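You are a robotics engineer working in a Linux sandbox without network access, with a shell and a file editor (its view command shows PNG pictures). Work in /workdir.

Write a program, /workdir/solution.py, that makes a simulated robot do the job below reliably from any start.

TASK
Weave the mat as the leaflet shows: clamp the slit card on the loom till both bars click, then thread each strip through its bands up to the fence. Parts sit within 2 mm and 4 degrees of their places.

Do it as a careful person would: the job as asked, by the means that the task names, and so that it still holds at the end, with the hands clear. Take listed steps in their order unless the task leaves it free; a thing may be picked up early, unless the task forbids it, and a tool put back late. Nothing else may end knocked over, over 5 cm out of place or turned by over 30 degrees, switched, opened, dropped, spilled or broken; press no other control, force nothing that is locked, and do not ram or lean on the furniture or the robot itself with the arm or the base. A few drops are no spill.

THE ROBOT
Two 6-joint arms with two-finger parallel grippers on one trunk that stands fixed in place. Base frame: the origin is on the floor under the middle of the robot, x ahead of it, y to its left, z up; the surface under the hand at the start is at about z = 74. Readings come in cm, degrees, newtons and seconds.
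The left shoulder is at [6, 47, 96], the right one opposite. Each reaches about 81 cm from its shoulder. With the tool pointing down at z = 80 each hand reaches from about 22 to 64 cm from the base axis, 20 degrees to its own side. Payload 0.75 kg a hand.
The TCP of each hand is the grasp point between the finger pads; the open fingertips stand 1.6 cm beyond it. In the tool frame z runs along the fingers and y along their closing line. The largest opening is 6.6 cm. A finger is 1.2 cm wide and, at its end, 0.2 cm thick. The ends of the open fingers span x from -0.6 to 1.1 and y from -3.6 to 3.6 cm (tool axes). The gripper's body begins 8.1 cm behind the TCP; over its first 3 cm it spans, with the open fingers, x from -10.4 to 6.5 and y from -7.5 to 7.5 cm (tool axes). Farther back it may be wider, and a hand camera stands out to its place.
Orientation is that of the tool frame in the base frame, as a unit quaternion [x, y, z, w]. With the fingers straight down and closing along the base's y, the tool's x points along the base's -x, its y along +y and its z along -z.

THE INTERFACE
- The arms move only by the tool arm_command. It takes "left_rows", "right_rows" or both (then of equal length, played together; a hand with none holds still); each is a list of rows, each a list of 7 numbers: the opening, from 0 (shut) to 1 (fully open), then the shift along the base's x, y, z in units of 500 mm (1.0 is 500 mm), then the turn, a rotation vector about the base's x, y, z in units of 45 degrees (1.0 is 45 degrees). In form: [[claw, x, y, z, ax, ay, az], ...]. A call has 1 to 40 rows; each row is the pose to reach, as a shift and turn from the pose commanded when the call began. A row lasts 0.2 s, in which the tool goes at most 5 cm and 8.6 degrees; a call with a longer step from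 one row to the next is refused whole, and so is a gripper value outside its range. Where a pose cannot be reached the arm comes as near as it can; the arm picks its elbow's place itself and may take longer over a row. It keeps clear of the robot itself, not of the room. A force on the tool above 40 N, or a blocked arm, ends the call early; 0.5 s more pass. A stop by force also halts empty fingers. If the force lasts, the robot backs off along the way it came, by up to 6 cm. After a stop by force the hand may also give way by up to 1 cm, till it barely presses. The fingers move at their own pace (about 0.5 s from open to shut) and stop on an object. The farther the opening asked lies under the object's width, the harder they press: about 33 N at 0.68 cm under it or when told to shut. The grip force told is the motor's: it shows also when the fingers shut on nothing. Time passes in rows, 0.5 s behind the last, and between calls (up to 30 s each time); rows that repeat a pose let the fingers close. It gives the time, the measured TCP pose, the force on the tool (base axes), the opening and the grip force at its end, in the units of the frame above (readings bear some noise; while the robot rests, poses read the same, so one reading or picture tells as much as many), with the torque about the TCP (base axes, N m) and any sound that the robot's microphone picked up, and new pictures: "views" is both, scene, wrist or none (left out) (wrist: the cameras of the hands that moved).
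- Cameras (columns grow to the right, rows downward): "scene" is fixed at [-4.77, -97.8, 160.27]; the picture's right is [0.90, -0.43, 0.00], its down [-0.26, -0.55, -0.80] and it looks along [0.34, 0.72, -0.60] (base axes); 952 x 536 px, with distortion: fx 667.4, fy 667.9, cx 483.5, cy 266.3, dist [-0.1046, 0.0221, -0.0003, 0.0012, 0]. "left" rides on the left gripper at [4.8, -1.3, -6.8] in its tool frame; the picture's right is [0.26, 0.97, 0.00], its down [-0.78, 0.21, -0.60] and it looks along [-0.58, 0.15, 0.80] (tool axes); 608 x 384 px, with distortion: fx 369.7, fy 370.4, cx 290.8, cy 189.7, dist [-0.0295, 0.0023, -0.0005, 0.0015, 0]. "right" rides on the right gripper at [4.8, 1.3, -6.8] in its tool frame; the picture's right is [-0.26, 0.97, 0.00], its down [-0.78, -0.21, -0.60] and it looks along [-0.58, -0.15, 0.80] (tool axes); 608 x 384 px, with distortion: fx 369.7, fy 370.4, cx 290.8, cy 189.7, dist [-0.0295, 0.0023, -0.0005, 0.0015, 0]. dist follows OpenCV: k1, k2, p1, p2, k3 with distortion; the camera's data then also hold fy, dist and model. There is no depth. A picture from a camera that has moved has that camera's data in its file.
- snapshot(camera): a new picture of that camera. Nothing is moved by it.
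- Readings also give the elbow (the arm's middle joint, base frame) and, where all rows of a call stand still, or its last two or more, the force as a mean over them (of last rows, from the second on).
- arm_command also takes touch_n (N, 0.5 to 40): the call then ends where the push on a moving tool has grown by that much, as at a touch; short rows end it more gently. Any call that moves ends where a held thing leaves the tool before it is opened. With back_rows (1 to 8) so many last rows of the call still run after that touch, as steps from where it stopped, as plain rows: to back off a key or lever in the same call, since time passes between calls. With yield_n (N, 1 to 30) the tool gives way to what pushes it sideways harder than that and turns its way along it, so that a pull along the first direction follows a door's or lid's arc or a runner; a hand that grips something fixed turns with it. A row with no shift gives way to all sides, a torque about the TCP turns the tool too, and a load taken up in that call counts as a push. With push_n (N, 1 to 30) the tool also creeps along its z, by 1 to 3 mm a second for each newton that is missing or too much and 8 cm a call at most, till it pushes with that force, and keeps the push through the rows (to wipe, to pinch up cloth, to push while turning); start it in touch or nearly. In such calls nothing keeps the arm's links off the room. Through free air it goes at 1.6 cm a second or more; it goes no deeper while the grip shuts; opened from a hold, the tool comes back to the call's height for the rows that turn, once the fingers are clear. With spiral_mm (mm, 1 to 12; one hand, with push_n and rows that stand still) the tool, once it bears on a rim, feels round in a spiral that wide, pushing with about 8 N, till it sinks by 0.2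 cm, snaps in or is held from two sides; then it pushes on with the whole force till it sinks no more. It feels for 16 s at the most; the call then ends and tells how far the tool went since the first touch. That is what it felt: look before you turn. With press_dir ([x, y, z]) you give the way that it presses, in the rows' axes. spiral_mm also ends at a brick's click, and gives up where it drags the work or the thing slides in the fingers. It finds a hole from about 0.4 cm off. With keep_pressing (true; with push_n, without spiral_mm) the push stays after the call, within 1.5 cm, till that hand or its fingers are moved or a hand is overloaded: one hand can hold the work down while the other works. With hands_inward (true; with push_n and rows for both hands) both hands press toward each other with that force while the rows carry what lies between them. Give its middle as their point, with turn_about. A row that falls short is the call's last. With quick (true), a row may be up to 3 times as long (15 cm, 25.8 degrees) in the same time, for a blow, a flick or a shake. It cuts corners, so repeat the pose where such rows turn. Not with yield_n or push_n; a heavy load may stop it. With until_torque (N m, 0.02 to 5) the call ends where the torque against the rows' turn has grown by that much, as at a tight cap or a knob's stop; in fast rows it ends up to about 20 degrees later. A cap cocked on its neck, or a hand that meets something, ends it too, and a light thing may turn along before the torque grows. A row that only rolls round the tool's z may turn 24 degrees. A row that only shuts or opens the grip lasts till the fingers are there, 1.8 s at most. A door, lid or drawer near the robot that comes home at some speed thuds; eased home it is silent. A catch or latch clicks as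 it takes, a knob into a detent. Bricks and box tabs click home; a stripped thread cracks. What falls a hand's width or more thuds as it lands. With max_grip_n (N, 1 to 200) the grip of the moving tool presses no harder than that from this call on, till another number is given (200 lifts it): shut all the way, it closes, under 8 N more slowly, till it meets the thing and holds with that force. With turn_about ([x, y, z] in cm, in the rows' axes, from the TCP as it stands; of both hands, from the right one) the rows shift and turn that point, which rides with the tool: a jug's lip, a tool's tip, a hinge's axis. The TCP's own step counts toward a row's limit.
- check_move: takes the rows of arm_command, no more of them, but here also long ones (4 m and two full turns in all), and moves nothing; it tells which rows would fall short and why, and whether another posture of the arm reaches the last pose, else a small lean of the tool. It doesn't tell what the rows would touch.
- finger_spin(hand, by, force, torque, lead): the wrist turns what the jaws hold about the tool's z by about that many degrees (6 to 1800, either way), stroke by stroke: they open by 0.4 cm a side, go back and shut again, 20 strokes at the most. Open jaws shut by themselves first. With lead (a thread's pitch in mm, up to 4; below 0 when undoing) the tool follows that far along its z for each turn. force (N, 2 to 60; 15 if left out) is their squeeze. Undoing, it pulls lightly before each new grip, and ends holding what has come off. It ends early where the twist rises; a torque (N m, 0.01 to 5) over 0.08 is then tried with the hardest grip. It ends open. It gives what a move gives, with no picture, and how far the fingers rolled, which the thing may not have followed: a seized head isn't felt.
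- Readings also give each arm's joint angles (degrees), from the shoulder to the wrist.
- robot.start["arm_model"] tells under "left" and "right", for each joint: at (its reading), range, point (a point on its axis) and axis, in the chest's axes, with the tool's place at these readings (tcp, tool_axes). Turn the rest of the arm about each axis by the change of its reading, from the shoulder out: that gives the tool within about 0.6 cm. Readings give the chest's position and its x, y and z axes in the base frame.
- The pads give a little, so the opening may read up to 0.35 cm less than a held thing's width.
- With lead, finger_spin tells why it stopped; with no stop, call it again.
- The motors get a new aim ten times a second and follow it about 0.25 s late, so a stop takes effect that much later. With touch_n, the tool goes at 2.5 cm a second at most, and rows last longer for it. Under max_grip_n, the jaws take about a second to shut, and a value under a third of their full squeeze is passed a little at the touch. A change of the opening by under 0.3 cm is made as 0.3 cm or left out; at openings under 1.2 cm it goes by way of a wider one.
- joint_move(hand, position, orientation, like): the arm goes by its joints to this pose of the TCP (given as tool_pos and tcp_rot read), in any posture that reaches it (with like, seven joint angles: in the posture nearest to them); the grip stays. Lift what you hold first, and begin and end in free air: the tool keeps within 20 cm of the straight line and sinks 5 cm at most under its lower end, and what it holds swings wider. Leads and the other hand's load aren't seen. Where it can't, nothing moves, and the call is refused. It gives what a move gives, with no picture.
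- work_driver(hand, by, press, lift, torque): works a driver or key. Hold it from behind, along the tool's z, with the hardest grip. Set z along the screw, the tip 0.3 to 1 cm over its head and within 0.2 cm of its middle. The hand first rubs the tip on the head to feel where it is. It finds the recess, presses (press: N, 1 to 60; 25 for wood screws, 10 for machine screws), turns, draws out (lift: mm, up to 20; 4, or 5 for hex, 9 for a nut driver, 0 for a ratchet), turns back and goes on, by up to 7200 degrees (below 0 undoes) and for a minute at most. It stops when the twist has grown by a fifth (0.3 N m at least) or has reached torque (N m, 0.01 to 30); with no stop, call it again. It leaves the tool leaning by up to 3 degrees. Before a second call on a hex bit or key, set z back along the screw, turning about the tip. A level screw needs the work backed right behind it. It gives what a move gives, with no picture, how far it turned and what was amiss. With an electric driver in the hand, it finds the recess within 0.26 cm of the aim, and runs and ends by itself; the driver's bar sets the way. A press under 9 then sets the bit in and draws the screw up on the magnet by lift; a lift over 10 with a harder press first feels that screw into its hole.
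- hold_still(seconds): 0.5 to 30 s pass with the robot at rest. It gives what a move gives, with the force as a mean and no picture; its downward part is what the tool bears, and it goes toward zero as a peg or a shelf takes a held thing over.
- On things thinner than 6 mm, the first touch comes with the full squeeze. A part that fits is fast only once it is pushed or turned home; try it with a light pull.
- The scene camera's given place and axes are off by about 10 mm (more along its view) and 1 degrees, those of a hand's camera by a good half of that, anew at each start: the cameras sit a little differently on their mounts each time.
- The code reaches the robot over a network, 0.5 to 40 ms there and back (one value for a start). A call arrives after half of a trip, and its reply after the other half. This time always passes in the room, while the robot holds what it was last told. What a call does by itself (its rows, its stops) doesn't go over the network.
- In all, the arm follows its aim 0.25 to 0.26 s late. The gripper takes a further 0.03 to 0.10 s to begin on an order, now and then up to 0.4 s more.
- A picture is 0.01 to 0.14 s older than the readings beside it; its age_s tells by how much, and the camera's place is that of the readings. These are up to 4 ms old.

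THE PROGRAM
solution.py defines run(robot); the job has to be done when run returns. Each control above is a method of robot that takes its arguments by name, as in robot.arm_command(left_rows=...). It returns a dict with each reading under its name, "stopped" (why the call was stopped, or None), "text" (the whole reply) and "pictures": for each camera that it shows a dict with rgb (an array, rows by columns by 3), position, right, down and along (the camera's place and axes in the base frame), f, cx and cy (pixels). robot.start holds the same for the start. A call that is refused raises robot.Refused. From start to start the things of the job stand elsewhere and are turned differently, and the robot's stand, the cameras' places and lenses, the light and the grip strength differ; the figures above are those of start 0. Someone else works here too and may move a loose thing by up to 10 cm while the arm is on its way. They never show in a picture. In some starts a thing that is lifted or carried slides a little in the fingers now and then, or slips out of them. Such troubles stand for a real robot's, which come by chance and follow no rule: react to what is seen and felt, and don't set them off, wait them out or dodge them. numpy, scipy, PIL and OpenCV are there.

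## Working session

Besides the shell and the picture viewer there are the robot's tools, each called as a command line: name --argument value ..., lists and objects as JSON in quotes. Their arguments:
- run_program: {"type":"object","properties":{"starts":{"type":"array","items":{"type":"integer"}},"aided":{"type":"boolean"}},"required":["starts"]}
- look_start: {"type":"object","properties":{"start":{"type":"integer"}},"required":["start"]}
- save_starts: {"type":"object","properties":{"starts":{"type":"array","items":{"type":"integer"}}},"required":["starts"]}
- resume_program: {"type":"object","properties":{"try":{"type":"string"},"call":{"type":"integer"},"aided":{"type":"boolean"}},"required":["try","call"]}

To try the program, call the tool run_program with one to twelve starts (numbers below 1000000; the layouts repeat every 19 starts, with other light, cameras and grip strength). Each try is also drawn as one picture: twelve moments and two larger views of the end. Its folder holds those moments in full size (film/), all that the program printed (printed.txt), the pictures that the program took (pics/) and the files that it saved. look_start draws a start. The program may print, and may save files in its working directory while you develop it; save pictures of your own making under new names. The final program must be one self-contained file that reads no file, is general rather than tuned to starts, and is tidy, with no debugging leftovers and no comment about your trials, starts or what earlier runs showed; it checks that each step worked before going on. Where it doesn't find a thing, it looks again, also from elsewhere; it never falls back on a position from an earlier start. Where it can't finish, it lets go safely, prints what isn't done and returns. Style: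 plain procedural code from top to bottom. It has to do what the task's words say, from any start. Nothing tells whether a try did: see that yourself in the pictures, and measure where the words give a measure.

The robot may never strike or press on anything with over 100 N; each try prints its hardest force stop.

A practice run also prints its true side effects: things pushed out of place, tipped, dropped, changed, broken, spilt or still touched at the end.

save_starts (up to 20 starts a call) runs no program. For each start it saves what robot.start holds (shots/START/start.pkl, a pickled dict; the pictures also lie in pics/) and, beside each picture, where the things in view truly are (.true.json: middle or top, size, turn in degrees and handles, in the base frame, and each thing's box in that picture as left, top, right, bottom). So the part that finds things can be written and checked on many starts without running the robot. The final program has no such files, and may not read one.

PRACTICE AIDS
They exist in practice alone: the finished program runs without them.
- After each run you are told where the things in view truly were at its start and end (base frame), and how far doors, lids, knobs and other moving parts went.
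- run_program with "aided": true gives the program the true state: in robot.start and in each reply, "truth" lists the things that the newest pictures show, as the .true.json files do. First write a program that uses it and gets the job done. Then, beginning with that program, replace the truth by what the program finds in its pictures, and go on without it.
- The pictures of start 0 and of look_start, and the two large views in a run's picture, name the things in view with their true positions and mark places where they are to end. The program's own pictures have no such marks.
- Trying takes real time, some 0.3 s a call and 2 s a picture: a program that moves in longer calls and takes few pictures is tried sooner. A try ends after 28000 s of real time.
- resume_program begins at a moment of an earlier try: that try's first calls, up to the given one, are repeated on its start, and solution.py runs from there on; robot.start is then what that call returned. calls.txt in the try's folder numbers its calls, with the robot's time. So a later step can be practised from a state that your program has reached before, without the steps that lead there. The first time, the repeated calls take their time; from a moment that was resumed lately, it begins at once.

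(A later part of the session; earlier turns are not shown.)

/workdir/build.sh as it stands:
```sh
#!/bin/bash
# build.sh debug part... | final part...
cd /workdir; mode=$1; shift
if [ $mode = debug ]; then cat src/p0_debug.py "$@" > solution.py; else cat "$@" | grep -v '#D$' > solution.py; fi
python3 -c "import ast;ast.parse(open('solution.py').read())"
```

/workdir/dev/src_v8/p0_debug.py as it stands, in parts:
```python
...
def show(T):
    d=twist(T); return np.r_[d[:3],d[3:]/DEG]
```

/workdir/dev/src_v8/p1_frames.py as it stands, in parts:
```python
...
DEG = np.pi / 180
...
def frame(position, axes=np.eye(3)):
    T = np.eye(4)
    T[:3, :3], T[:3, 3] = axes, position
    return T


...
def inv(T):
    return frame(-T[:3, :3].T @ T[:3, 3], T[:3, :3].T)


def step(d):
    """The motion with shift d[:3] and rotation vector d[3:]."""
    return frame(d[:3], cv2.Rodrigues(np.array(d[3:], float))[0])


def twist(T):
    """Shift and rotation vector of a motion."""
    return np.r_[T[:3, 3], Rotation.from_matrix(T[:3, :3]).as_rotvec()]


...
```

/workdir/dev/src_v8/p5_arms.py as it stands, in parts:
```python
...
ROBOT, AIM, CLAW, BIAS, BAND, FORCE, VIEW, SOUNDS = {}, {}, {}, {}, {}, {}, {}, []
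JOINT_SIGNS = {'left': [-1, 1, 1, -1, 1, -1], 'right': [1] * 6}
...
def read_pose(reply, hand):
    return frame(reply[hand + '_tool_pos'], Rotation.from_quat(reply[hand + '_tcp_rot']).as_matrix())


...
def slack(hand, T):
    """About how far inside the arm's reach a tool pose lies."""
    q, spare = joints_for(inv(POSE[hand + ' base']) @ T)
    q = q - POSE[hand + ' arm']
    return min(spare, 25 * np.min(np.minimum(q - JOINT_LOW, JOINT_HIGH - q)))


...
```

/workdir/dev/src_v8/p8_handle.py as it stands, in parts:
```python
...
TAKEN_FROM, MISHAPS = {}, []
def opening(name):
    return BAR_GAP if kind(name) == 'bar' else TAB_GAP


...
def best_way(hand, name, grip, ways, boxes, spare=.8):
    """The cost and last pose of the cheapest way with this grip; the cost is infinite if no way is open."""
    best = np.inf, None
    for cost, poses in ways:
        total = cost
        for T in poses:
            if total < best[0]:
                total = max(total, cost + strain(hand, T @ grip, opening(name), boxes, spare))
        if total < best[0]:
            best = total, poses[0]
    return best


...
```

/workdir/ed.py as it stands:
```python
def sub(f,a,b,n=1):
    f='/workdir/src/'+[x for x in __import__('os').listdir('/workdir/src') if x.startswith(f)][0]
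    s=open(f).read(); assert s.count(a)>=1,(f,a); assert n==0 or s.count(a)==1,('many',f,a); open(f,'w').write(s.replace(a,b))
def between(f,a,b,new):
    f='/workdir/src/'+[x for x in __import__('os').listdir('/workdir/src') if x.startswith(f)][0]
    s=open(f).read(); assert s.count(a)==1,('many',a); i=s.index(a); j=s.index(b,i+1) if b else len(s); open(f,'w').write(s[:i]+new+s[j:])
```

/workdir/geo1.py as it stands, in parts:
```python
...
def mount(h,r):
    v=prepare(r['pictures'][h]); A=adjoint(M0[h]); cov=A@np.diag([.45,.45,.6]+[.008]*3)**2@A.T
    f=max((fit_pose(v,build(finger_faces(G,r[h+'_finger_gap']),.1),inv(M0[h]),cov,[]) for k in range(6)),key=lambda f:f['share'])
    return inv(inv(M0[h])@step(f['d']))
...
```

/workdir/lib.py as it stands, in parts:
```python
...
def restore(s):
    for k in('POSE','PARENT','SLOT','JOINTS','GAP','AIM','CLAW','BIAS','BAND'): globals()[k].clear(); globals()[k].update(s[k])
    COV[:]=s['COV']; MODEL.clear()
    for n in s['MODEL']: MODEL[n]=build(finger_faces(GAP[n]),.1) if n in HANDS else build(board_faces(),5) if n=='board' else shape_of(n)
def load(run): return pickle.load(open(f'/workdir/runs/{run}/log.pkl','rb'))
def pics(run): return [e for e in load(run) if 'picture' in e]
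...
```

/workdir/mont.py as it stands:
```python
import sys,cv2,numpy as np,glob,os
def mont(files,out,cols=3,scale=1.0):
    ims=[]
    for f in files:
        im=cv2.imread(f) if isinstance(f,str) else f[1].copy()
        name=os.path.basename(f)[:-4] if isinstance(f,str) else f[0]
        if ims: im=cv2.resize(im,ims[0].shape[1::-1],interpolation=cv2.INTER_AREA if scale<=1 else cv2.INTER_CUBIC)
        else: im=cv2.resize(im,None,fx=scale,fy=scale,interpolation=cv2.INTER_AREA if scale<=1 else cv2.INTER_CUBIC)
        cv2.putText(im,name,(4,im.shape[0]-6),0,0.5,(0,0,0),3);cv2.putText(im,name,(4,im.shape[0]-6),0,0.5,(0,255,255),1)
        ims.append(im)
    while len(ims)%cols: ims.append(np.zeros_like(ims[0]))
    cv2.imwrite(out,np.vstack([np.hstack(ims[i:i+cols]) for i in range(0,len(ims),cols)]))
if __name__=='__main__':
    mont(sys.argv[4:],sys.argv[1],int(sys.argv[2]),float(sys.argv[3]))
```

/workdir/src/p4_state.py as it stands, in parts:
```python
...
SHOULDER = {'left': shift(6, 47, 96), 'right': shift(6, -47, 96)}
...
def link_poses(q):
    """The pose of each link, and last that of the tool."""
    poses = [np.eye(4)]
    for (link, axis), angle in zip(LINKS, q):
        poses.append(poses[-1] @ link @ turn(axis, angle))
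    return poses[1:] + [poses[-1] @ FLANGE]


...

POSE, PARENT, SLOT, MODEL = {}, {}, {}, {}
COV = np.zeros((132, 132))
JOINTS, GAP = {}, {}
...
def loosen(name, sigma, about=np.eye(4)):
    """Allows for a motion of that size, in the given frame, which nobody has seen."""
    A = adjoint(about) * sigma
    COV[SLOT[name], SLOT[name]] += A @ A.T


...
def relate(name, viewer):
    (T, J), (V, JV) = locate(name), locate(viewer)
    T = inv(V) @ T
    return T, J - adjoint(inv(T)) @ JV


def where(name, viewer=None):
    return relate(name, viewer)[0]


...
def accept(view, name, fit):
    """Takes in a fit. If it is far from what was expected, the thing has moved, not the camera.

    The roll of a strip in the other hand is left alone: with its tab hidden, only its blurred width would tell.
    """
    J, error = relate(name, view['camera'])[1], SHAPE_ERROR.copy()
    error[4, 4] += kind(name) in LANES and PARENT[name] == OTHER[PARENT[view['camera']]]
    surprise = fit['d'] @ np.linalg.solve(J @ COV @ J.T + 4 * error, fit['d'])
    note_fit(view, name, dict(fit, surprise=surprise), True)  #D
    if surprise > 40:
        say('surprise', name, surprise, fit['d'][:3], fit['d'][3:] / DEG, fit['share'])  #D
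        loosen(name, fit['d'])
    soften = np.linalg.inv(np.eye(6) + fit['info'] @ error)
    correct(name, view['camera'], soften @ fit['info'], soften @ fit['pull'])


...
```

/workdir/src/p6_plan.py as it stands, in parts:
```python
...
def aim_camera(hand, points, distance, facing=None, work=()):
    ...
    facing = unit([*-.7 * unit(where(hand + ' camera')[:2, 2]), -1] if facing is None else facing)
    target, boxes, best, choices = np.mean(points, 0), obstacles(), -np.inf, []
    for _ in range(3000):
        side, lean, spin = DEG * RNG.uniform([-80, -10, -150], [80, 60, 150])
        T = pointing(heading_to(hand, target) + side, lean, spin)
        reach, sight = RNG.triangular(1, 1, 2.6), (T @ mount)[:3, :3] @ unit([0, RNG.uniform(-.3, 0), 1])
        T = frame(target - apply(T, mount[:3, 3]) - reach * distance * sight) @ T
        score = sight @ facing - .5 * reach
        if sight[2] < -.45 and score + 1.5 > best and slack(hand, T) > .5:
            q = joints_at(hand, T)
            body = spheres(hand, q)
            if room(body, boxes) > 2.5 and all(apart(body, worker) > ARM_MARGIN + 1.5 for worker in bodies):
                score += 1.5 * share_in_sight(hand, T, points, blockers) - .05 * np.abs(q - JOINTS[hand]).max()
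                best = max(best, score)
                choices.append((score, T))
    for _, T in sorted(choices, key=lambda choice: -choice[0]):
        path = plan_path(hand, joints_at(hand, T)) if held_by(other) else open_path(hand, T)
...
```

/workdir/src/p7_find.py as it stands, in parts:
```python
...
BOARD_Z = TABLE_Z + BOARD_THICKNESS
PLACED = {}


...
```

```bash
cd /workdir && export OPENBLAS_NUM_THREADS=1; cat > t30.py <<'E'
import sys
from lib import *
# does the camera's told place at a snapshot differ from the last reply's readings?
for run in sys.argv[1:]:
    L=load(run); mount={}; out=[]; allv=[]
    for e in L:
        if 'r' in e: r=e['r']
        else:
            h=e['camera'].split()[0]; p=e['picture']
            M=inv(read_pose(r,h))@frame(p['position'],Rotation.from_matrix(np.transpose([p['right'],p['down'],p['along']])).as_matrix())
            d=twist(inv(mount.setdefault(h,M))@M); allv.append(np.linalg.norm(d[:3]))
            if np.linalg.norm(d[:3])>.12 or np.linalg.norm(d[3:])>.5*DEG: out.append((e['n'],round(float(np.linalg.norm(d[:3])),2),round(float(np.linalg.norm(d[3:])/DEG),1)))
    print(run,np.percentile(allv,[50,90,99]),out)
E
python3 t30.py 015_start2 015_start1 016_start19 016_start18 016_start29 016_start34; sed -n '/#33[89]/,/#350/p' runs/016_start19/said.txt | cut -c1-150; python3 fits.py 016_start19 | grep "#34[259] \|#632 \|#362 "
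```

```text
015_start2 [0.1  0.14 0.18] [(7, 0.15, 0.1), (27, 0.16, 0.2), (29, 0.12, 0.1), (31, 0.12, 0.1), (41, 0.14, 0.1), (106, 0.15, 0.1), (113, 0.17, 0.1), (120, 0.14, 0.1), (123, 0.16, 0.1), (128, 0.13, 0.1), (152, 0.14, 0.1), (160, 0.14, 0.1), (169, 0.14, 0.2), (171, 0.14, 0.1), (191, 0.14, 0.1), (195, 0.12, 0.1), (197, 0.12, 0.1), (201, 0.13, 0.0), (209, 0.14, 0.1), (253, 0.14, 0.1), (256, 0.12, 0.1), (259, 0.17, 0.1), (265, 0.18, 0.2), (267, 0.15, 0.1), (320, 0.12, 0.1), (326, 0.14, 0.0), (367, 0.13, 0.1), (379, 0.12, 0.1), (393, 0.18, 0.2), (397, 0.14, 0.1), (405, 0.19, 0.2), (407, 0.17, 0.1), (458, 0.14, 0.1), (460, 0.14, 0.1), (466, 0.15, 0.1), (471, 0.16, 0.1), (473, 0.14, 0.2), (590, 0.14, 0.1), (594, 0.14, 0.2), (609, 0.13, 0.1), (657, 0.13, 0.1), (673, 0.13, 0.1), (697, 0.13, 0.1)]
015_start1 [0.1  0.24 0.27] [(9, 0.16, 0.2), (11, 0.26, 0.2), (24, 0.19, 0.2), (26, 0.25, 0.2), (28, 0.19, 0.2), (30, 0.27, 0.2), (32, 0.19, 0.2), (34, 0.21, 0.2), (36, 0.24, 0.2), (38, 0.16, 0.2), (60, 0.25, 0.1), (62, 0.14, 0.2), (69, 0.15, 0.2), (71, 0.15, 0.2), (85, 0.17, 0.1), (91, 0.13, 0.1), (109, 0.23, 0.2), (111, 0.18, 0.2), (113, 0.18, 0.2), (118, 0.19, 0.2), (126, 0.17, 0.2), (132, 0.25, 0.2), (154, 0.26, 0.2), (156, 0.17, 0.2), (159, 0.19, 0.3), (168, 0.17, 0.3), (172, 0.14, 0.1), (175, 0.15, 0.1), (221, 0.26, 0.1), (280, 0.18, 0.2), (293, 0.23, 0.2), (347, 0.17, 0.2), (361, 0.24, 0.2), (411, 0.18, 0.1), (427, 0.23, 0.1), (443, 0.23, 0.2), (445, 0.13, 0.1), (447, 0.28, 0.2), (449, 0.12, 0.2), (452, 0.22, 0.2), (455, 0.24, 0.1), (463, 0.25, 0.1), (508, 0.17, 0.2), (522, 0.24, 0.2), (536, 0.23, 0.2), (554, 0.29, 0.1), (556, 0.2, 0.1), (558, 0.25, 0.1), (561, 0.25, 0.2), (568, 0.24, 0.1), (570, 0.23, 0.1), (611, 0.19, 0.2), (626, 0.26, 0.1), (629, 0.25, 0.2), (632, 0.22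, 0.2), (637, 0.23, 0.2), (639, 0.25, 0.1), (680, 0.19, 0.2), (694, 0.14, 0.1), (710, 0.13, 0.1), (716, 0.19, 0.2), (728, 0.15, 0.1)]
016_start19 [0.08 0.22 0.26] [(7, 0.21, 0.3), (27, 0.27, 0.4), (31, 0.21, 0.3), (33, 0.24, 0.3), (35, 0.21, 0.2), (37, 0.24, 0.3), (39, 0.17, 0.1), (41, 0.22, 0.4), (47, 0.17, 0.4), (61, 0.22, 0.2), (66, 0.25, 0.3), (69, 0.25, 0.3), (72, 0.24, 0.3), (81, 0.22, 0.3), (87, 0.15, 0.3), (92, 0.13, 0.3), (108, 0.26, 0.3), (110, 0.2, 0.4), (117, 0.16, 0.2), (122, 0.19, 0.3), (130, 0.16, 0.3), (135, 0.23, 0.3), (152, 0.22, 0.3), (155, 0.22, 0.3), (159, 0.23, 0.3), (166, 0.26, 0.2), (170, 0.19, 0.3), (172, 0.13, 0.2), (213, 0.24, 0.4), (263, 0.16, 0.1), (276, 0.21, 0.3), (293, 0.22, 0.3), (333, 0.16, 0.2), (342, 0.2, 0.4), (349, 0.18, 0.1), (366, 0.25, 0.2), (368, 0.2, 0.3), (370, 0.19, 0.2), (387, 0.13, 0.1), (429, 0.15, 0.1), (445, 0.18, 0.4), (458, 0.25, 0.3), (495, 0.15, 0.1), (506, 0.14, 0.3), (508, 0.22, 0.3), (562, 0.17, 0.1), (576, 0.22, 0.2), (612, 0.12, 0.1), (622, 0.17, 0.1), (638, 0.12, 0.3), (654, 0.14, 0.4), (658, 0.13, 0.3)]
016_start18 [0.08 0.19 0.25] [(6, 0.19, 0.3), (9, 0.22, 0.3), (11, 0.19, 0.4), (15, 0.15, 0.3), (19, 0.12, 0.2), (23, 0.18, 0.2), (25, 0.19, 0.4), (27, 0.17, 0.1), (29, 0.21, 0.3), (31, 0.16, 0.1), (33, 0.16, 0.2), (35, 0.14, 0.1), (39, 0.15, 0.2), (58, 0.16, 0.3), (89, 0.2, 0.2), (91, 0.18, 0.2), (93, 0.21, 0.3), (96, 0.17, 0.2), (104, 0.18, 0.3), (106, 0.16, 0.3), (110, 0.18, 0.3), (117, 0.15, 0.3), (120, 0.14, 0.3), (127, 0.18, 0.3), (170, 0.24, 0.2), (197, 0.2, 0.2), (200, 0.12, 0.2), (214, 0.22, 0.2), (269, 0.17, 0.4), (285, 0.26, 0.2), (337, 0.18, 0.3), (350, 0.24, 0.2), (401, 0.19, 0.2), (415, 0.22, 0.2), (463, 0.14, 0.2), (477, 0.26, 0.2), (527, 0.18, 0.2), (540, 0.21, 0.2), (597, 0.18, 0.4), (625, 0.12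, 0.2), (630, 0.16, 0.3)]
016_start29 [0.11 0.19 0.2 ] [(7, 0.19, 0.3), (10, 0.14, 0.3), (12, 0.2, 0.2), (15, 0.16, 0.1), (19, 0.12, 0.2), (25, 0.16, 0.2), (27, 0.19, 0.3), (29, 0.18, 0.2), (31, 0.19, 0.3), (33, 0.17, 0.3), (35, 0.18, 0.2), (37, 0.16, 0.2), (56, 0.19, 0.2), (58, 0.2, 0.2), (63, 0.18, 0.3), (66, 0.19, 0.3), (75, 0.2, 0.3), (81, 0.18, 0.2), (83, 0.16, 0.2), (85, 0.13, 0.2), (88, 0.18, 0.3), (95, 0.15, 0.3), (97, 0.17, 0.2), (100, 0.12, 0.2), (127, 0.13, 0.1), (166, 0.2, 0.2), (193, 0.17, 0.1), (211, 0.14, 0.2), (269, 0.15, 0.3), (277, 0.17, 0.1), (282, 0.18, 0.3), (285, 0.2, 0.3), (288, 0.21, 0.2), (294, 0.17, 0.3), (296, 0.2, 0.2), (324, 0.16, 0.0), (341, 0.15, 0.3), (353, 0.14, 0.1), (355, 0.2, 0.1), (407, 0.13, 0.1), (414, 0.15, 0.3), (426, 0.13, 0.2), (431, 0.16, 0.3), (484, 0.14, 0.2), (494, 0.13, 0.2), (496, 0.12, 0.1), (500, 0.17, 0.2), (516, 0.2, 0.2), (518, 0.18, 0.1), (520, 0.17, 0.3), (572, 0.16, 0.3), (580, 0.13, 0.2), (586, 0.2, 0.3), (626, 0.13, 0.2), (636, 0.13, 0.3), (651, 0.15, 0.1), (657, 0.17, 0.3), (671, 0.13, 0.1), (675, 0.13, 0.1), (677, 0.13, 0.2), (679, 0.13, 0.1), (683, 0.13, 0.1), (687, 0.12, 0.1)]
016_start34 [0.09 0.16 0.2 ] [(6, 0.17, 0.2), (9, 0.16, 0.3), (22, 0.18, 0.3), (28, 0.15, 0.3), (32, 0.13, 0.1), (60, 0.19, 0.3), (67, 0.2, 0.3), (72, 0.15, 0.3), (80, 0.15, 0.2), (86, 0.15, 0.3), (88, 0.16, 0.3), (90, 0.12, 0.3), (104, 0.14, 0.3), (106, 0.13, 0.2), (108, 0.17, 0.3), (111, 0.13, 0.3), (123, 0.12, 0.2), (128, 0.14, 0.1), (144, 0.14, 0.1), (189, 0.14, 0.1), (209, 0.14, 0.2), (228, 0.14, 0.2), (292, 0.18, 0.3), (345, 0.12, 0.3), (359, 0.13, 0.2), (362, 0.18, 0.3), (365, 0.18, 0.3), (371, 0.18, 0.3), (414, 0.15, 0.3), (444, 0.2, 0.2), (495, 0.22, 0.2), (548, 0.13, 0.2), (564, 0.21, 0.2), (583, 0.12, 0.2), (620, 0.13, 0.2),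 (624, 0.13, 0.1), (636, 0.12, 0.1)]
77 #342 left camera loom:0.30/493! loom:0.92/933 card:0.96/2299 bar2:0.95/371 bar1:0.94/161 red1:0.91/229 red2:0.88/331
78 #345 left camera loom:0.18/227! loom:0.65/1209! card:0.93/2467 bar1:0.87/196 red2:0.43/115! red2:0.92/151
79 #349 right camera loom:0.81/1379 card:0.53/563! red1:1.00/70!
80 #362 left camera loom:0.99/794 card:0.98/2172 bar1:0.93/361 red1:0.94/342 red2:0.96/403
130 #632 left camera loom:0.70/642 card:0.95/3180 bar2:1.00/262 red1:1.00/105 red2:0.94/378 blue1:0.94/232 blue2:0.98/537 yellow1:1.00/251 yellow2:0.97/470
```

```bash
cd /workdir && export OPENBLAS_NUM_THREADS=1; python3 - <<'E'
from lib import *
import lib
for run,ns in (('016_start19',(333,342,345,362,632)),('015_start2',(160,169,191)),('015_start1',(109,))):
    L=load(run)
    for a,e in zip(L,L[1:]):
        if 'picture' in e and e['n'] in ns:
            h=e['camera'].split()[0]; restore(e['state'])
            print(run,e['n'],h,JOINTS[h]/DEG,'off',POSE[h+' arm']/DEG,'F',a['r'][h+'_contact_force'] if 'r' in a else '','age',e['picture'].get('age_s'))
            print('   loom',show(where('loom')),'card',show(POSE['card']))
            for f in e['fits'][:4]:
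                if 'd' in f: print('     ',f['name'],f['seen'],round(f['share'],2),f['d'][:3],f['d'][3:]/DEG)
E
sed -n '/#32[5-9]/,/#350/p' runs/016_start19/said.txt | grep -v slide | cut -c1-150 | head -20
```

```text
016_start19 333 right [ 36.52  41.57 -12.8   33.65  47.76 -69.99] off [-0.04  0.27 -0.18 -0.56 -0.26 -3.25] F [-7.3, -4.2, 1.7] age 0.031
   loom [46.56  3.56 77.69 -0.06 -0.14 -0.19] card [-0.02  0.04  0.06  0.08  0.1  -0.03]
      loom True 0.84 [0.02 0.02 0.13] [-0.23 -0.01  0.28]
      card True 0.82 [ 0.06 -0.    0.01] [ 0.08  0.08 -0.08]
      bar 2 False 1.0 [0.03 0.06 0.01] [0.25 0.25 0.04]
      bar 1 True 1.0 [-0.02 -0.    0.03] [ 0.1  -0.01  0.01]
016_start19 342 left [ -32.81   61.19  -60.08  -35.     81.13 -140.34] off [-1.12  0.12 -0.42  2.6  -4.51 -2.1 ] F [-5.8, 3.7, -0.1] age 0.025
   loom [46.55  3.58 77.69 -0.07 -0.13 -0.17] card [-0.    0.04  0.06  0.1   0.12 -0.04]
      loom False 0.3 [-0.13  0.01 -0.13] [-0.09  1.37 -0.43]
      loom True 0.92 [-1.15  0.52 -1.32] [1.2  2.5  0.04]
      card True 0.96 [-0.03  0.01  0.  ] [-0.35  0.01  0.14]
      bar 2 True 0.95 [-0.   -0.   -0.03] [-0.07  0.34 -0.01]
016_start19 345 left [ -50.6    44.21  -24.36    1.91   52.93 -102.35] off [-1.11  0.11 -0.44  2.59 -4.51 -2.1 ] F [6.3, -8.6, -2.2] age 0.042
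   loom [45.4   4.11 76.35  0.89  2.44 -0.01] card [-0.01  0.04  0.06  0.08  0.12 -0.01]
      loom False 0.18 [-0.11  0.06 -0.07] [ 0.34 -0.22  0.01]
      loom False 0.65 [ 1.18 -0.31  1.3 ] [-1.04 -2.6  -0.31]
      card True 0.93 [ 1.07 -0.44  1.4 ] [-1.01 -2.59 -0.28]
      bar 1 True 0.87 [ 0.76 -0.14  0.58] [-0.55  1.22  0.17]
016_start19 362 left [-43.66  53.11 -45.59  -7.27  76.81 151.28] off [-1.11  0.11 -0.4   2.52 -4.5  -2.15] F [-9.3, 7.9, 0.0] age 0.05
   loom [46.42  3.54 77.7  -0.17  0.26  0.08] card [ 0.11 -0.06  1.09 -0.19 -3.37 -0.17]
      loom True 0.99 [-0.01 -0.03 -0.01] [-0.1  -0.44 -0.01]
      card True 0.98 [-0.17  0.09 -0.99] [0.23 3.2  0.03]
      bar 1 True 0.93 [ 0.01 -0.   -0.03] [-0.02  0.01  0.02]
      red 1 True 0.94 [0.02 0.01 0.01] [-0.06  0.34 -0.08]
016_start19 632 left [-40.85  56.93 -46.58 -19.    69.1  -84.02] off [-1.37 -0.12 -0.94  2.84 -4.57 -2.08] F [6.6, -5.6, -0.8] age 0.05
   loom [46.05  3.46 77.65 -0.07 -0.02 -0.45] card [0.   0.03 0.05 0.15 0.03 0.05]
      loom True 0.7 [ 0.34 -0.19  0.51] [-0.44 -0.7   0.09]
      card True 0.95 [-0.05 -0.    0.05] [-0.4  -0.27 -0.16]
      bar 2 True 1.0 [ 0.05  0.03 -0.03] [0.12 0.35 0.01]
      red 1 True 1.0 [-0.02 -0.    0.02] [ 0.01 -0.    0.01]
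015_start2 160 right [  27.43   47.32  -51.22   12.75   69.44 -151.5 ] off [ 0.46  0.13 -1.27  0.79 -3.55 -3.97] F [-6.6, -4.8, 0.0] age 0.049
   loom [56.01 -0.43 77.64 -0.02 -0.15  0.89] card [-0.02  0.06  0.06  0.09  0.08 -0.2 ]
      loom True 0.79 [ 0.17 -0.06 -0.  ] [-0.26 -0.12 -0.09]
      card True 0.95 [ 0.02 -0.09  0.04] [0.15 0.02 0.06]
      bar 2 True 0.86 [ 0.01 -0.   -0.12] [ 0.04 -0.1  -0.21]
015_start2 169 right [  26.52   49.28  -59.77   10.25   74.95 -148.71] off [ 0.47  0.11 -1.23  0.87 -3.54 -3.95] F [2.9, 0.4, 2.0] age 0.025
   loom [56.1  -0.43 77.65 -0.08 -0.15  0.8 ] card [ 0.   -0.01  0.08  0.27  0.11 -0.13]
      loom True 0.8 [-0.86 -0.46 -1.15] [-0.95  1.41 -0.01]
      card True 0.95 [-0.02 -0.02  0.  ] [ 0.03 -0.03 -0.  ]
      bar 2 True 0.94 [ 0.01  0.03 -0.07] [ 0.11  0.03 -0.01]
015_start2 191 right [ 16.02  50.27 -39.33  56.51  64.8  135.32] off [ 0.46 -0.   -1.22  0.93 -3.54 -3.88] F [-12.1, -4.5, 0.3] age 0.039
   loom [55.26 -0.88 76.56 -0.85  1.3   0.78] card [-0.01 -0.02  0.09  0.29  0.09 -0.14]
      loom False 0.58 [0.75 0.43 0.86] [-1.46 -1.15  0.23]
      loom False 0.72 [0.81 0.45 1.26] [ 0.81 -1.46 -0.07]
      card True 0.92 [0.81 0.43 1.23] [ 1.04 -1.38 -0.03]
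      bar 2 True 0.69 [0.57 0.55 0.58] [-0.11 -0.51 -0.01]
015_start1 109 right [ 26.68  52.07 -39.31  47.89  62.81 127.02] off [ 0.52  0.13 -0.35 -0.75 -0.56  2.25] F [-10.5, -4.9, 1.4] age 0.016
   loom [46.3  -1.16 77.7   0.   -0.11  0.31] card [ 0.05 -0.02  0.05  0.    0.17  0.07]
      loom True 0.71 [0.21 0.01 0.15] [-1.26 -0.53  0.1 ]
      card True 0.84 [-0.2  -0.11 -0.07] [ 0.67 -0.01 -0.07]
      bar 2 True 0.84 [-0.01 -0.11  0.13] [ 0.59 -0.09 -0.1 ]
 751.6 #326 make way right
 762.3 #329 look left ('loom', 'red 2') 
 762.3 #329 HOME 0 red 2 [-0.1, -0.35, 0.01, 0.02, -0.14, 0.08]
 762.3 #329 push 0.0 30.0
 764.4 #330 make way left
 773.1 #333 look right () 
 776.2 #335 settle right 2 [-0.02, -0.05, -0.08]
 779.2 #337 pushed [0.14, -0.12, 0.04] [-5.1, -6.4, 2.3]
 790.3 #342 surprise loom 80.7 [-1.15, 0.52, -1.32] [1.2, 2.5, 0.04] 0.92
 790.3 #342 look left ('loom', 'red 2') 
 790.3 #342 make way right
 799.6 #345 surprise card 134.86 [1.07, -0.44, 1.4] [-1.01, -2.59, -0.28] 0.93
 799.6 #345 look left ('loom', 'red 2') 
 799.6 #345 HOME 1 red 2 [0.55, -0.29, 0.03, -0.12, -0.15, 1.52]
 799.6 #345 push 0.0 30.0
 803.3 #346 make way left
 811.8 #349 surprise loom 56.54 [0.16, -0.2, 1.13] [-0.68, -3.32, 0.23] 0.81
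 811.8 #349 look right () 
 817.0 #353 settle right 4 [0.37, 0.09, 0.83]
 820.1 #355 pushed [0.71, -0.07, 0.82] [-2.1, -7.6, 9.8]
```

```bash
cd /workdir && export OPENBLAS_NUM_THREADS=1; cat > t31.py <<'E'
import sys,os
from lib import *
rows=[]
for run in sorted(r for r in os.listdir('runs') if r[:3] in('015','016')):
    L=load(run)
    for e in L:
        if 'r' in e: r=e['r']; continue
        if e['n']<25: continue
        f=[f for f in e['fits'] if f['name']=='loom' and f['length']>400 and f['seen']]
        h=e['camera'].split()[0]; q=e['state']['JOINTS'][h]
        raw=DEG*(np.delete(r[h+'_joint angles'],2)*JOINT_SIGNS[h]-[0,0,90,0,0,0])
        if f: rows.append((run,e['n'],h,q/DEG,np.linalg.norm(f[0]['d'][:3]),np.abs(raw-q).max()/DEG,(e['state']['AIM'][h]-q)/DEG))
q=np.array([r[3] for r in rows]); d=np.array([r[4] for r in rows])
for lo,hi in ((-80,-60),(-60,-55),(-55,-50),(-50,-40),(-40,-20),(-20,0),(0,90)):
    m=(q[:,2]>=lo)&(q[:,2]<hi); print(lo,hi,m.sum(),np.percentile(d[m],[50,90,100]) if m.any() else '')
for r in sorted(rows,key=lambda r:-r[4])[:14]: print(r[0],r[1],r[2],r[3].round(),round(r[4],2),round(r[5],2),r[6].round(1))
E
python3 t31.py
```

```text
-80 -60 1 [1.83 1.83 1.83]
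-60 -55 74 [0.06 0.12 1.51]
-55 -50 115 [0.06 0.17 0.28]
-50 -40 275 [0.06 0.12 2.12]
-40 -20 462 [0.06 0.12 0.33]
-20 0 317 [0.06 0.13 1.15]
0 90 189 [0.06 0.14 0.38]
016_start19 27 right [  30.   44.  -49.   18.   68. -156.] 2.12 0.05 [ 0.2 -0.5 -1.2  0.7 -0.2 -0.5]
016_start19 342 left [ -33.   61.  -60.  -35.   81. -140.] 1.83 0.04 [-0.3 -1.6  1.1 -0.6 -0.8  0.3]
015_start2 169 right [  27.   49.  -60.   10.   75. -149.] 1.51 0.05 [ 0.2 -1.3  0.9  0.4 -0.7 -0.6]
016_start19 349 right [ 35.  46. -19.  35.  53. -70.] 1.15 0.04 [ 0.5 -0.5 -1.   0.5 -0.2 -0.4]
016_start19 630 left [ -31.   61.  -58.  -33.   75. -156.] 0.69 0.04 [-0.4 -0.5 -0.3 -0.3  0.2 -0.2]
015_start2 193 right [ 19.  42. -40.  19.  57. 110.] 0.68 0.04 [ 0.4 -2.1 -0.5 -0.1 -0.3 -0.2]
016_start19 632 left [-41.  57. -47. -19.  69. -84.] 0.64 0.05 [-0.2 -2.3  0.1 -0.1 -0.3  0.5]
015_start2 213 left [-37.  53. -47. -15.  63. 146.] 0.52 0.06 [-0.   0.  -2.7 -0.4  1.2  0.5]
015_start2 59 right [ 26.  54. -58.  47.  89.  62.] 0.48 0.06 [ 0.2 -2.3  0.2  0.3 -0.  -0.6]
016_start16 28 right [ 52.   6.  11.   8.  58. 119.] 0.38 0.05 [ 0.2 -1.6  0.2 -0.  -0.2  0.1]
015_start2 211 right [ 42.  51. -37.   4.  75. 134.] 0.33 0.04 [ 0.  -0.1 -1.8  0.4  0.5  0.4]
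015_start14 586 left [-20.  60. -51. -65.  86. -53.] 0.28 0.08 [ 0.  -0.8 -0.5 -0.6 -0.   0. ]
015_start14 232 left [-65.  25.  -8.  -4.  54. -34.] 0.27 0.05 [-0.1 -0.4 -1.  -0.4 -0.2  0.5]
015_start6 176 right [ 64.   3.  34. -31.  32.  16.] 0.26 0.05 [ 0.4 -0.2 -0.1 -0.5 -0.5  0.1]
```

```bash
cd /workdir && export OPENBLAS_NUM_THREADS=1 && python3 - <<'E'
from lib import *
for run,ns in (('016_start19',(342,630)),('015_start2',(57,59,169))):
    L=load(run)
    for a,e,b in zip(L,L[1:],L[2:]):
        if 'picture' in e and e['n'] in ns:
            h=e['camera'].split()[0]; restore(e['state'])
            f=[f for f in e['fits'] if f['seen']][0]
            T,J=relate(f['name'],e['camera']); A=J[:,SLOT[h+' arm']]
            W=where(f['name']); D=W@inv(step(f['d']))@inv(W)
            wrist=POSE[h+' base']@link_poses(JOINTS[h]+POSE[h+' arm'])[3]
            print(run,e['n'],f['name'],JOINTS[h]/DEG,'dq',np.linalg.solve(A,f['d'])/DEG,'wrist moves',(D@wrist-wrist)[:3,3],'tcp moves',(D@where(h)-where(h))[:3,3],'rot',show(D)[3:])
            print('   aim-q',(AIM[h]-JOINTS[h])/DEG,'aim',AIM[h][1:3]/DEG,'t',a['r']['time'] if 'r' in a else '', 'elbow',a['r'][h+'_elbow'] if 'r' in a else '',(SHOULDER[h]@link_poses(JOINTS[h])[2])[:3,3])
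E
python3 - <<'E'
import os
from lib import *
for run in sorted(r for r in os.listdir('runs') if r[:3] in('015','016')):
    for e in pics(run):
        h=e['camera'].split()[0]; q=e['state']['JOINTS'][h]/DEG
        f=[f for f in e['fits'] if 'd' in f and f['length']>300]
        if q[2]<-57.3 and f and e['n']>25: print(run,e['n'],h,q[1:3].round(1),(e['state']['AIM'][h]/DEG)[1:3].round(1),f[0]['name'],round(np.linalg.norm(f[0]['d'][:3]),2))
E
```

```text
016_start19 342 loom [ -32.81   61.19  -60.08  -35.     81.13 -140.34] dq [ 0.03 -0.37 -2.05  0.34 -0.25  0.23] wrist moves [-0.07  0.07  1.48] tcp moves [ 0.63 -0.28  1.63] rot [-1.21 -2.5  -0.04]
   aim-q [-0.26 -1.56  1.1  -0.57 -0.77  0.27] aim [ 59.63 -58.98] t 790.3 elbow [30.5, 31.19, 105.3] [ 30.51  31.2  105.24]
016_start19 630 loom [ -31.47   61.31  -58.28  -32.59   75.09 -156.04] dq [ 0.09  1.13 -3.31  0.44  1.63 -1.34] wrist moves [ 0.25 -0.05  0.56] tcp moves [ 0.35 -0.07  0.58] rot [-0.07 -0.13  0.37]
   aim-q [-0.39 -0.48 -0.33 -0.31  0.25 -0.19] aim [ 60.84 -58.61] t 1349.6 elbow [30.88, 31.78, 105.2] [ 30.88  31.77 105.18]
015_start2 57 card [ 24.94  58.3  -58.83  48.79  86.26  63.7 ] dq [  1.68   3.53 -11.88  -5.57   4.14   7.42] wrist moves [-0.28  1.92  2.55] tcp moves [0.19 0.96 1.38] rot [-4.12 -2.03  0.01]
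   aim-q [-0.33 -1.26  0.6   0.5  -0.04 -0.53] aim [ 57.03 -58.23] t 254.0 elbow [32.02, -34.89, 106.69] [ 31.98 -34.92 106.7 ]
015_start2 59 loom [ 25.52  54.42 -57.56  46.78  89.4   62.46] dq [ 0.01 -0.9   1.68 -0.53 -0.44 -0.18] wrist moves [-0.16 -0.07  0.04] tcp moves [-0.12 -0.2  -0.11] rot [-0.63  0.08 -0.22]
   aim-q [ 0.15 -2.28  0.22  0.34 -0.03 -0.6 ] aim [ 52.14 -57.34] t 257.6 elbow [31.19, -35.02, 108.6] [ 31.15 -35.   108.61]
015_start2 169 loom [  26.52   49.28  -59.77   10.25   74.95 -148.71] dq [-0.13 -0.08 -1.37  0.3  -0.22 -0.16] wrist moves [-0.11 -0.2   0.79] tcp moves [0.3  0.08 1.1 ] rot [ 0.97 -1.4   0.02]
   aim-q [ 0.23 -1.32  0.92  0.41 -0.65 -0.56] aim [ 47.96 -58.85] t 455.0 elbow [29.78, -35.09, 111.13] [ 29.82 -35.11 111.06]
015_start1 343 left [ 58.3 -58. ] [ 57. -58.] loom 0.17
015_start1 724 left [ 62.4 -58.2] [ 61.9 -59.6] loom 0.08
015_start11 699 left [ 61.8 -58.5] [ 61.2 -59.9] loom 0.04
015_start13 557 right [ 58.5 -57.5] [ 58.  -58.9] yellow 2 0.26
015_start2 57 right [ 58.3 -58.8] [ 57.  -58.2] loom 0.11
015_start2 59 right [ 54.4 -57.6] [ 52.1 -57.3] loom 0.48
015_start2 169 right [ 49.3 -59.8] [ 48.  -58.8] loom 1.51
015_start2 503 left [ 62.  -58.5] [ 61.  -58.4] loom 0.07
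015_start2 574 left [ 60.6 -58.3] [ 59.5 -58.2] loom 0.08
015_start5 222 right [ 61.8 -57.5] [ 61.  -58.1] red 1 1.74
015_start5 650 left [ 58.  -57.6] [ 57.3 -58.6] loom 0.01
015_start6 173 right [ 64.5 -57.3] [ 62.7 -58.2] loom 0.25
015_start6 351 left [ 64. -60.] [ 62.8 -59.9] loom 0.07
015_start6 400 left [ 62.7 -57.7] [ 62.  -58.5] loom 0.06
015_start6 416 left [ 62.2 -58.1] [ 61.4 -58.6] loom 0.05
016_start12 56 right [ 54.5 -59.1] [ 53.5 -59.4] loom 0.12
016_start12 134 right [ 58.2 -57.8] [ 57.9 -59. ] bar 1 0.23
016_start12 590 left [ 61.2 -59.9] [ 60.1 -60.1] loom 0.1
016_start16 342 left [ 59.6 -59.4] [ 58.4 -59.2] loom 0.11
016_start16 426 left [ 60.4 -59.6] [ 59.5 -59.7] loom 0.1
016_start18 152 left [ 59.  -59.8] [ 57.7 -59.6] bar 2 2.72
016_start18 474 left [ 59.9 -59. ] [ 59.1 -59.8] loom 0.04
016_start18 523 left [ 56.8 -59.9] [ 55.9 -60.4] loom 0.06
016_start18 641 left [ 61.3 -58.1] [ 60.8 -59.4] loom 0.03
016_start19 342 left [ 61.2 -60.1] [ 59.6 -59. ] loom 0.18
016_start19 366 right [ 59.  -57.5] [ 58.9 -59.4] blue 1 0.58
016_start19 618 left [ 57.7 -58.2] [ 56.9 -58.9] loom 0.09
016_start19 630 left [ 61.3 -58.3] [ 60.8 -58.6] loom 0.69
016_start21 426 left [ 60.5 -59.1] [ 59.7 -60.1] loom 0.08
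016_start21 585 left [ 57.  -57.7] [ 55.9 -58.2] loom 0.06
016_start21 735 left [ 65.5 -57.5] [ 63.4 -58.1] loom 0.04
016_start22 74 left [ 59.6 -58.2] [ 58.7 -58.6] bar 2 2.9
016_start23 274 left [ 63.9 -58.2] [ 63.2 -59. ] loom 0.05
016_start23 731 left [ 63.  -57.5] [ 62.  -58.1] loom 0.03
016_start24 619 left [ 61.7 -59. ] [ 61.2 -60.3] loom 0.08
016_start34 622 left [ 60.3 -58. ] [ 58.2 -58.8] loom 0.03
016_start34 636 left [ 64.4 -59.1] [ 63.8 -59.1] loom 0.06
016_start9 100 right [ 61.3 -58.3] [ 60.1 -57.8] loom 0.13
016_start9 473 left [ 64.1 -58.5] [ 63.  -58.9] loom 0.04
```

```bash
cd /workdir && export OPENBLAS_NUM_THREADS=1 && python3 - <<'E'
from ed import *
sub('p6',"slack(hand, T) > .5:","slack(hand, T) > 1.3:")
sub('p4',"        loosen(name, fit['d'])\n","        loosen('loom' if name == 'card' and name in PLACED else name, fit['d'])\n")
sub('p4',"POSE, PARENT, SLOT, MODEL = {}, {}, {}, {}","POSE, PARENT, SLOT, MODEL, PLACED = {}, {}, {}, {}, {}")
sub('p7',"PLACED = {}\n","")
sub('p8',"opening(name), boxes, spare))","opening(name), boxes, spare / (1 + len(MISHAPS))))")
E
mkdir -p dev/src_v9; cp src/p*.py dev/src_v9/; (python3 fake.py "[2]" 2>&1 | tail -3 > my/f2.txt &) ; python3 fake.py "[5]" 2>&1 | tail -3; sleep 15; cat my/f2.txt
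```

```text
The mat is woven.
5 calls 435 pics 126 robot 991 cpu 73
The mat is woven.
2 calls 440 pics 126 robot 975 cpu 56
```

```bash
cd /workdir && ./build.sh debug src/p[1-9]*.py
```

```text
(no output)
```

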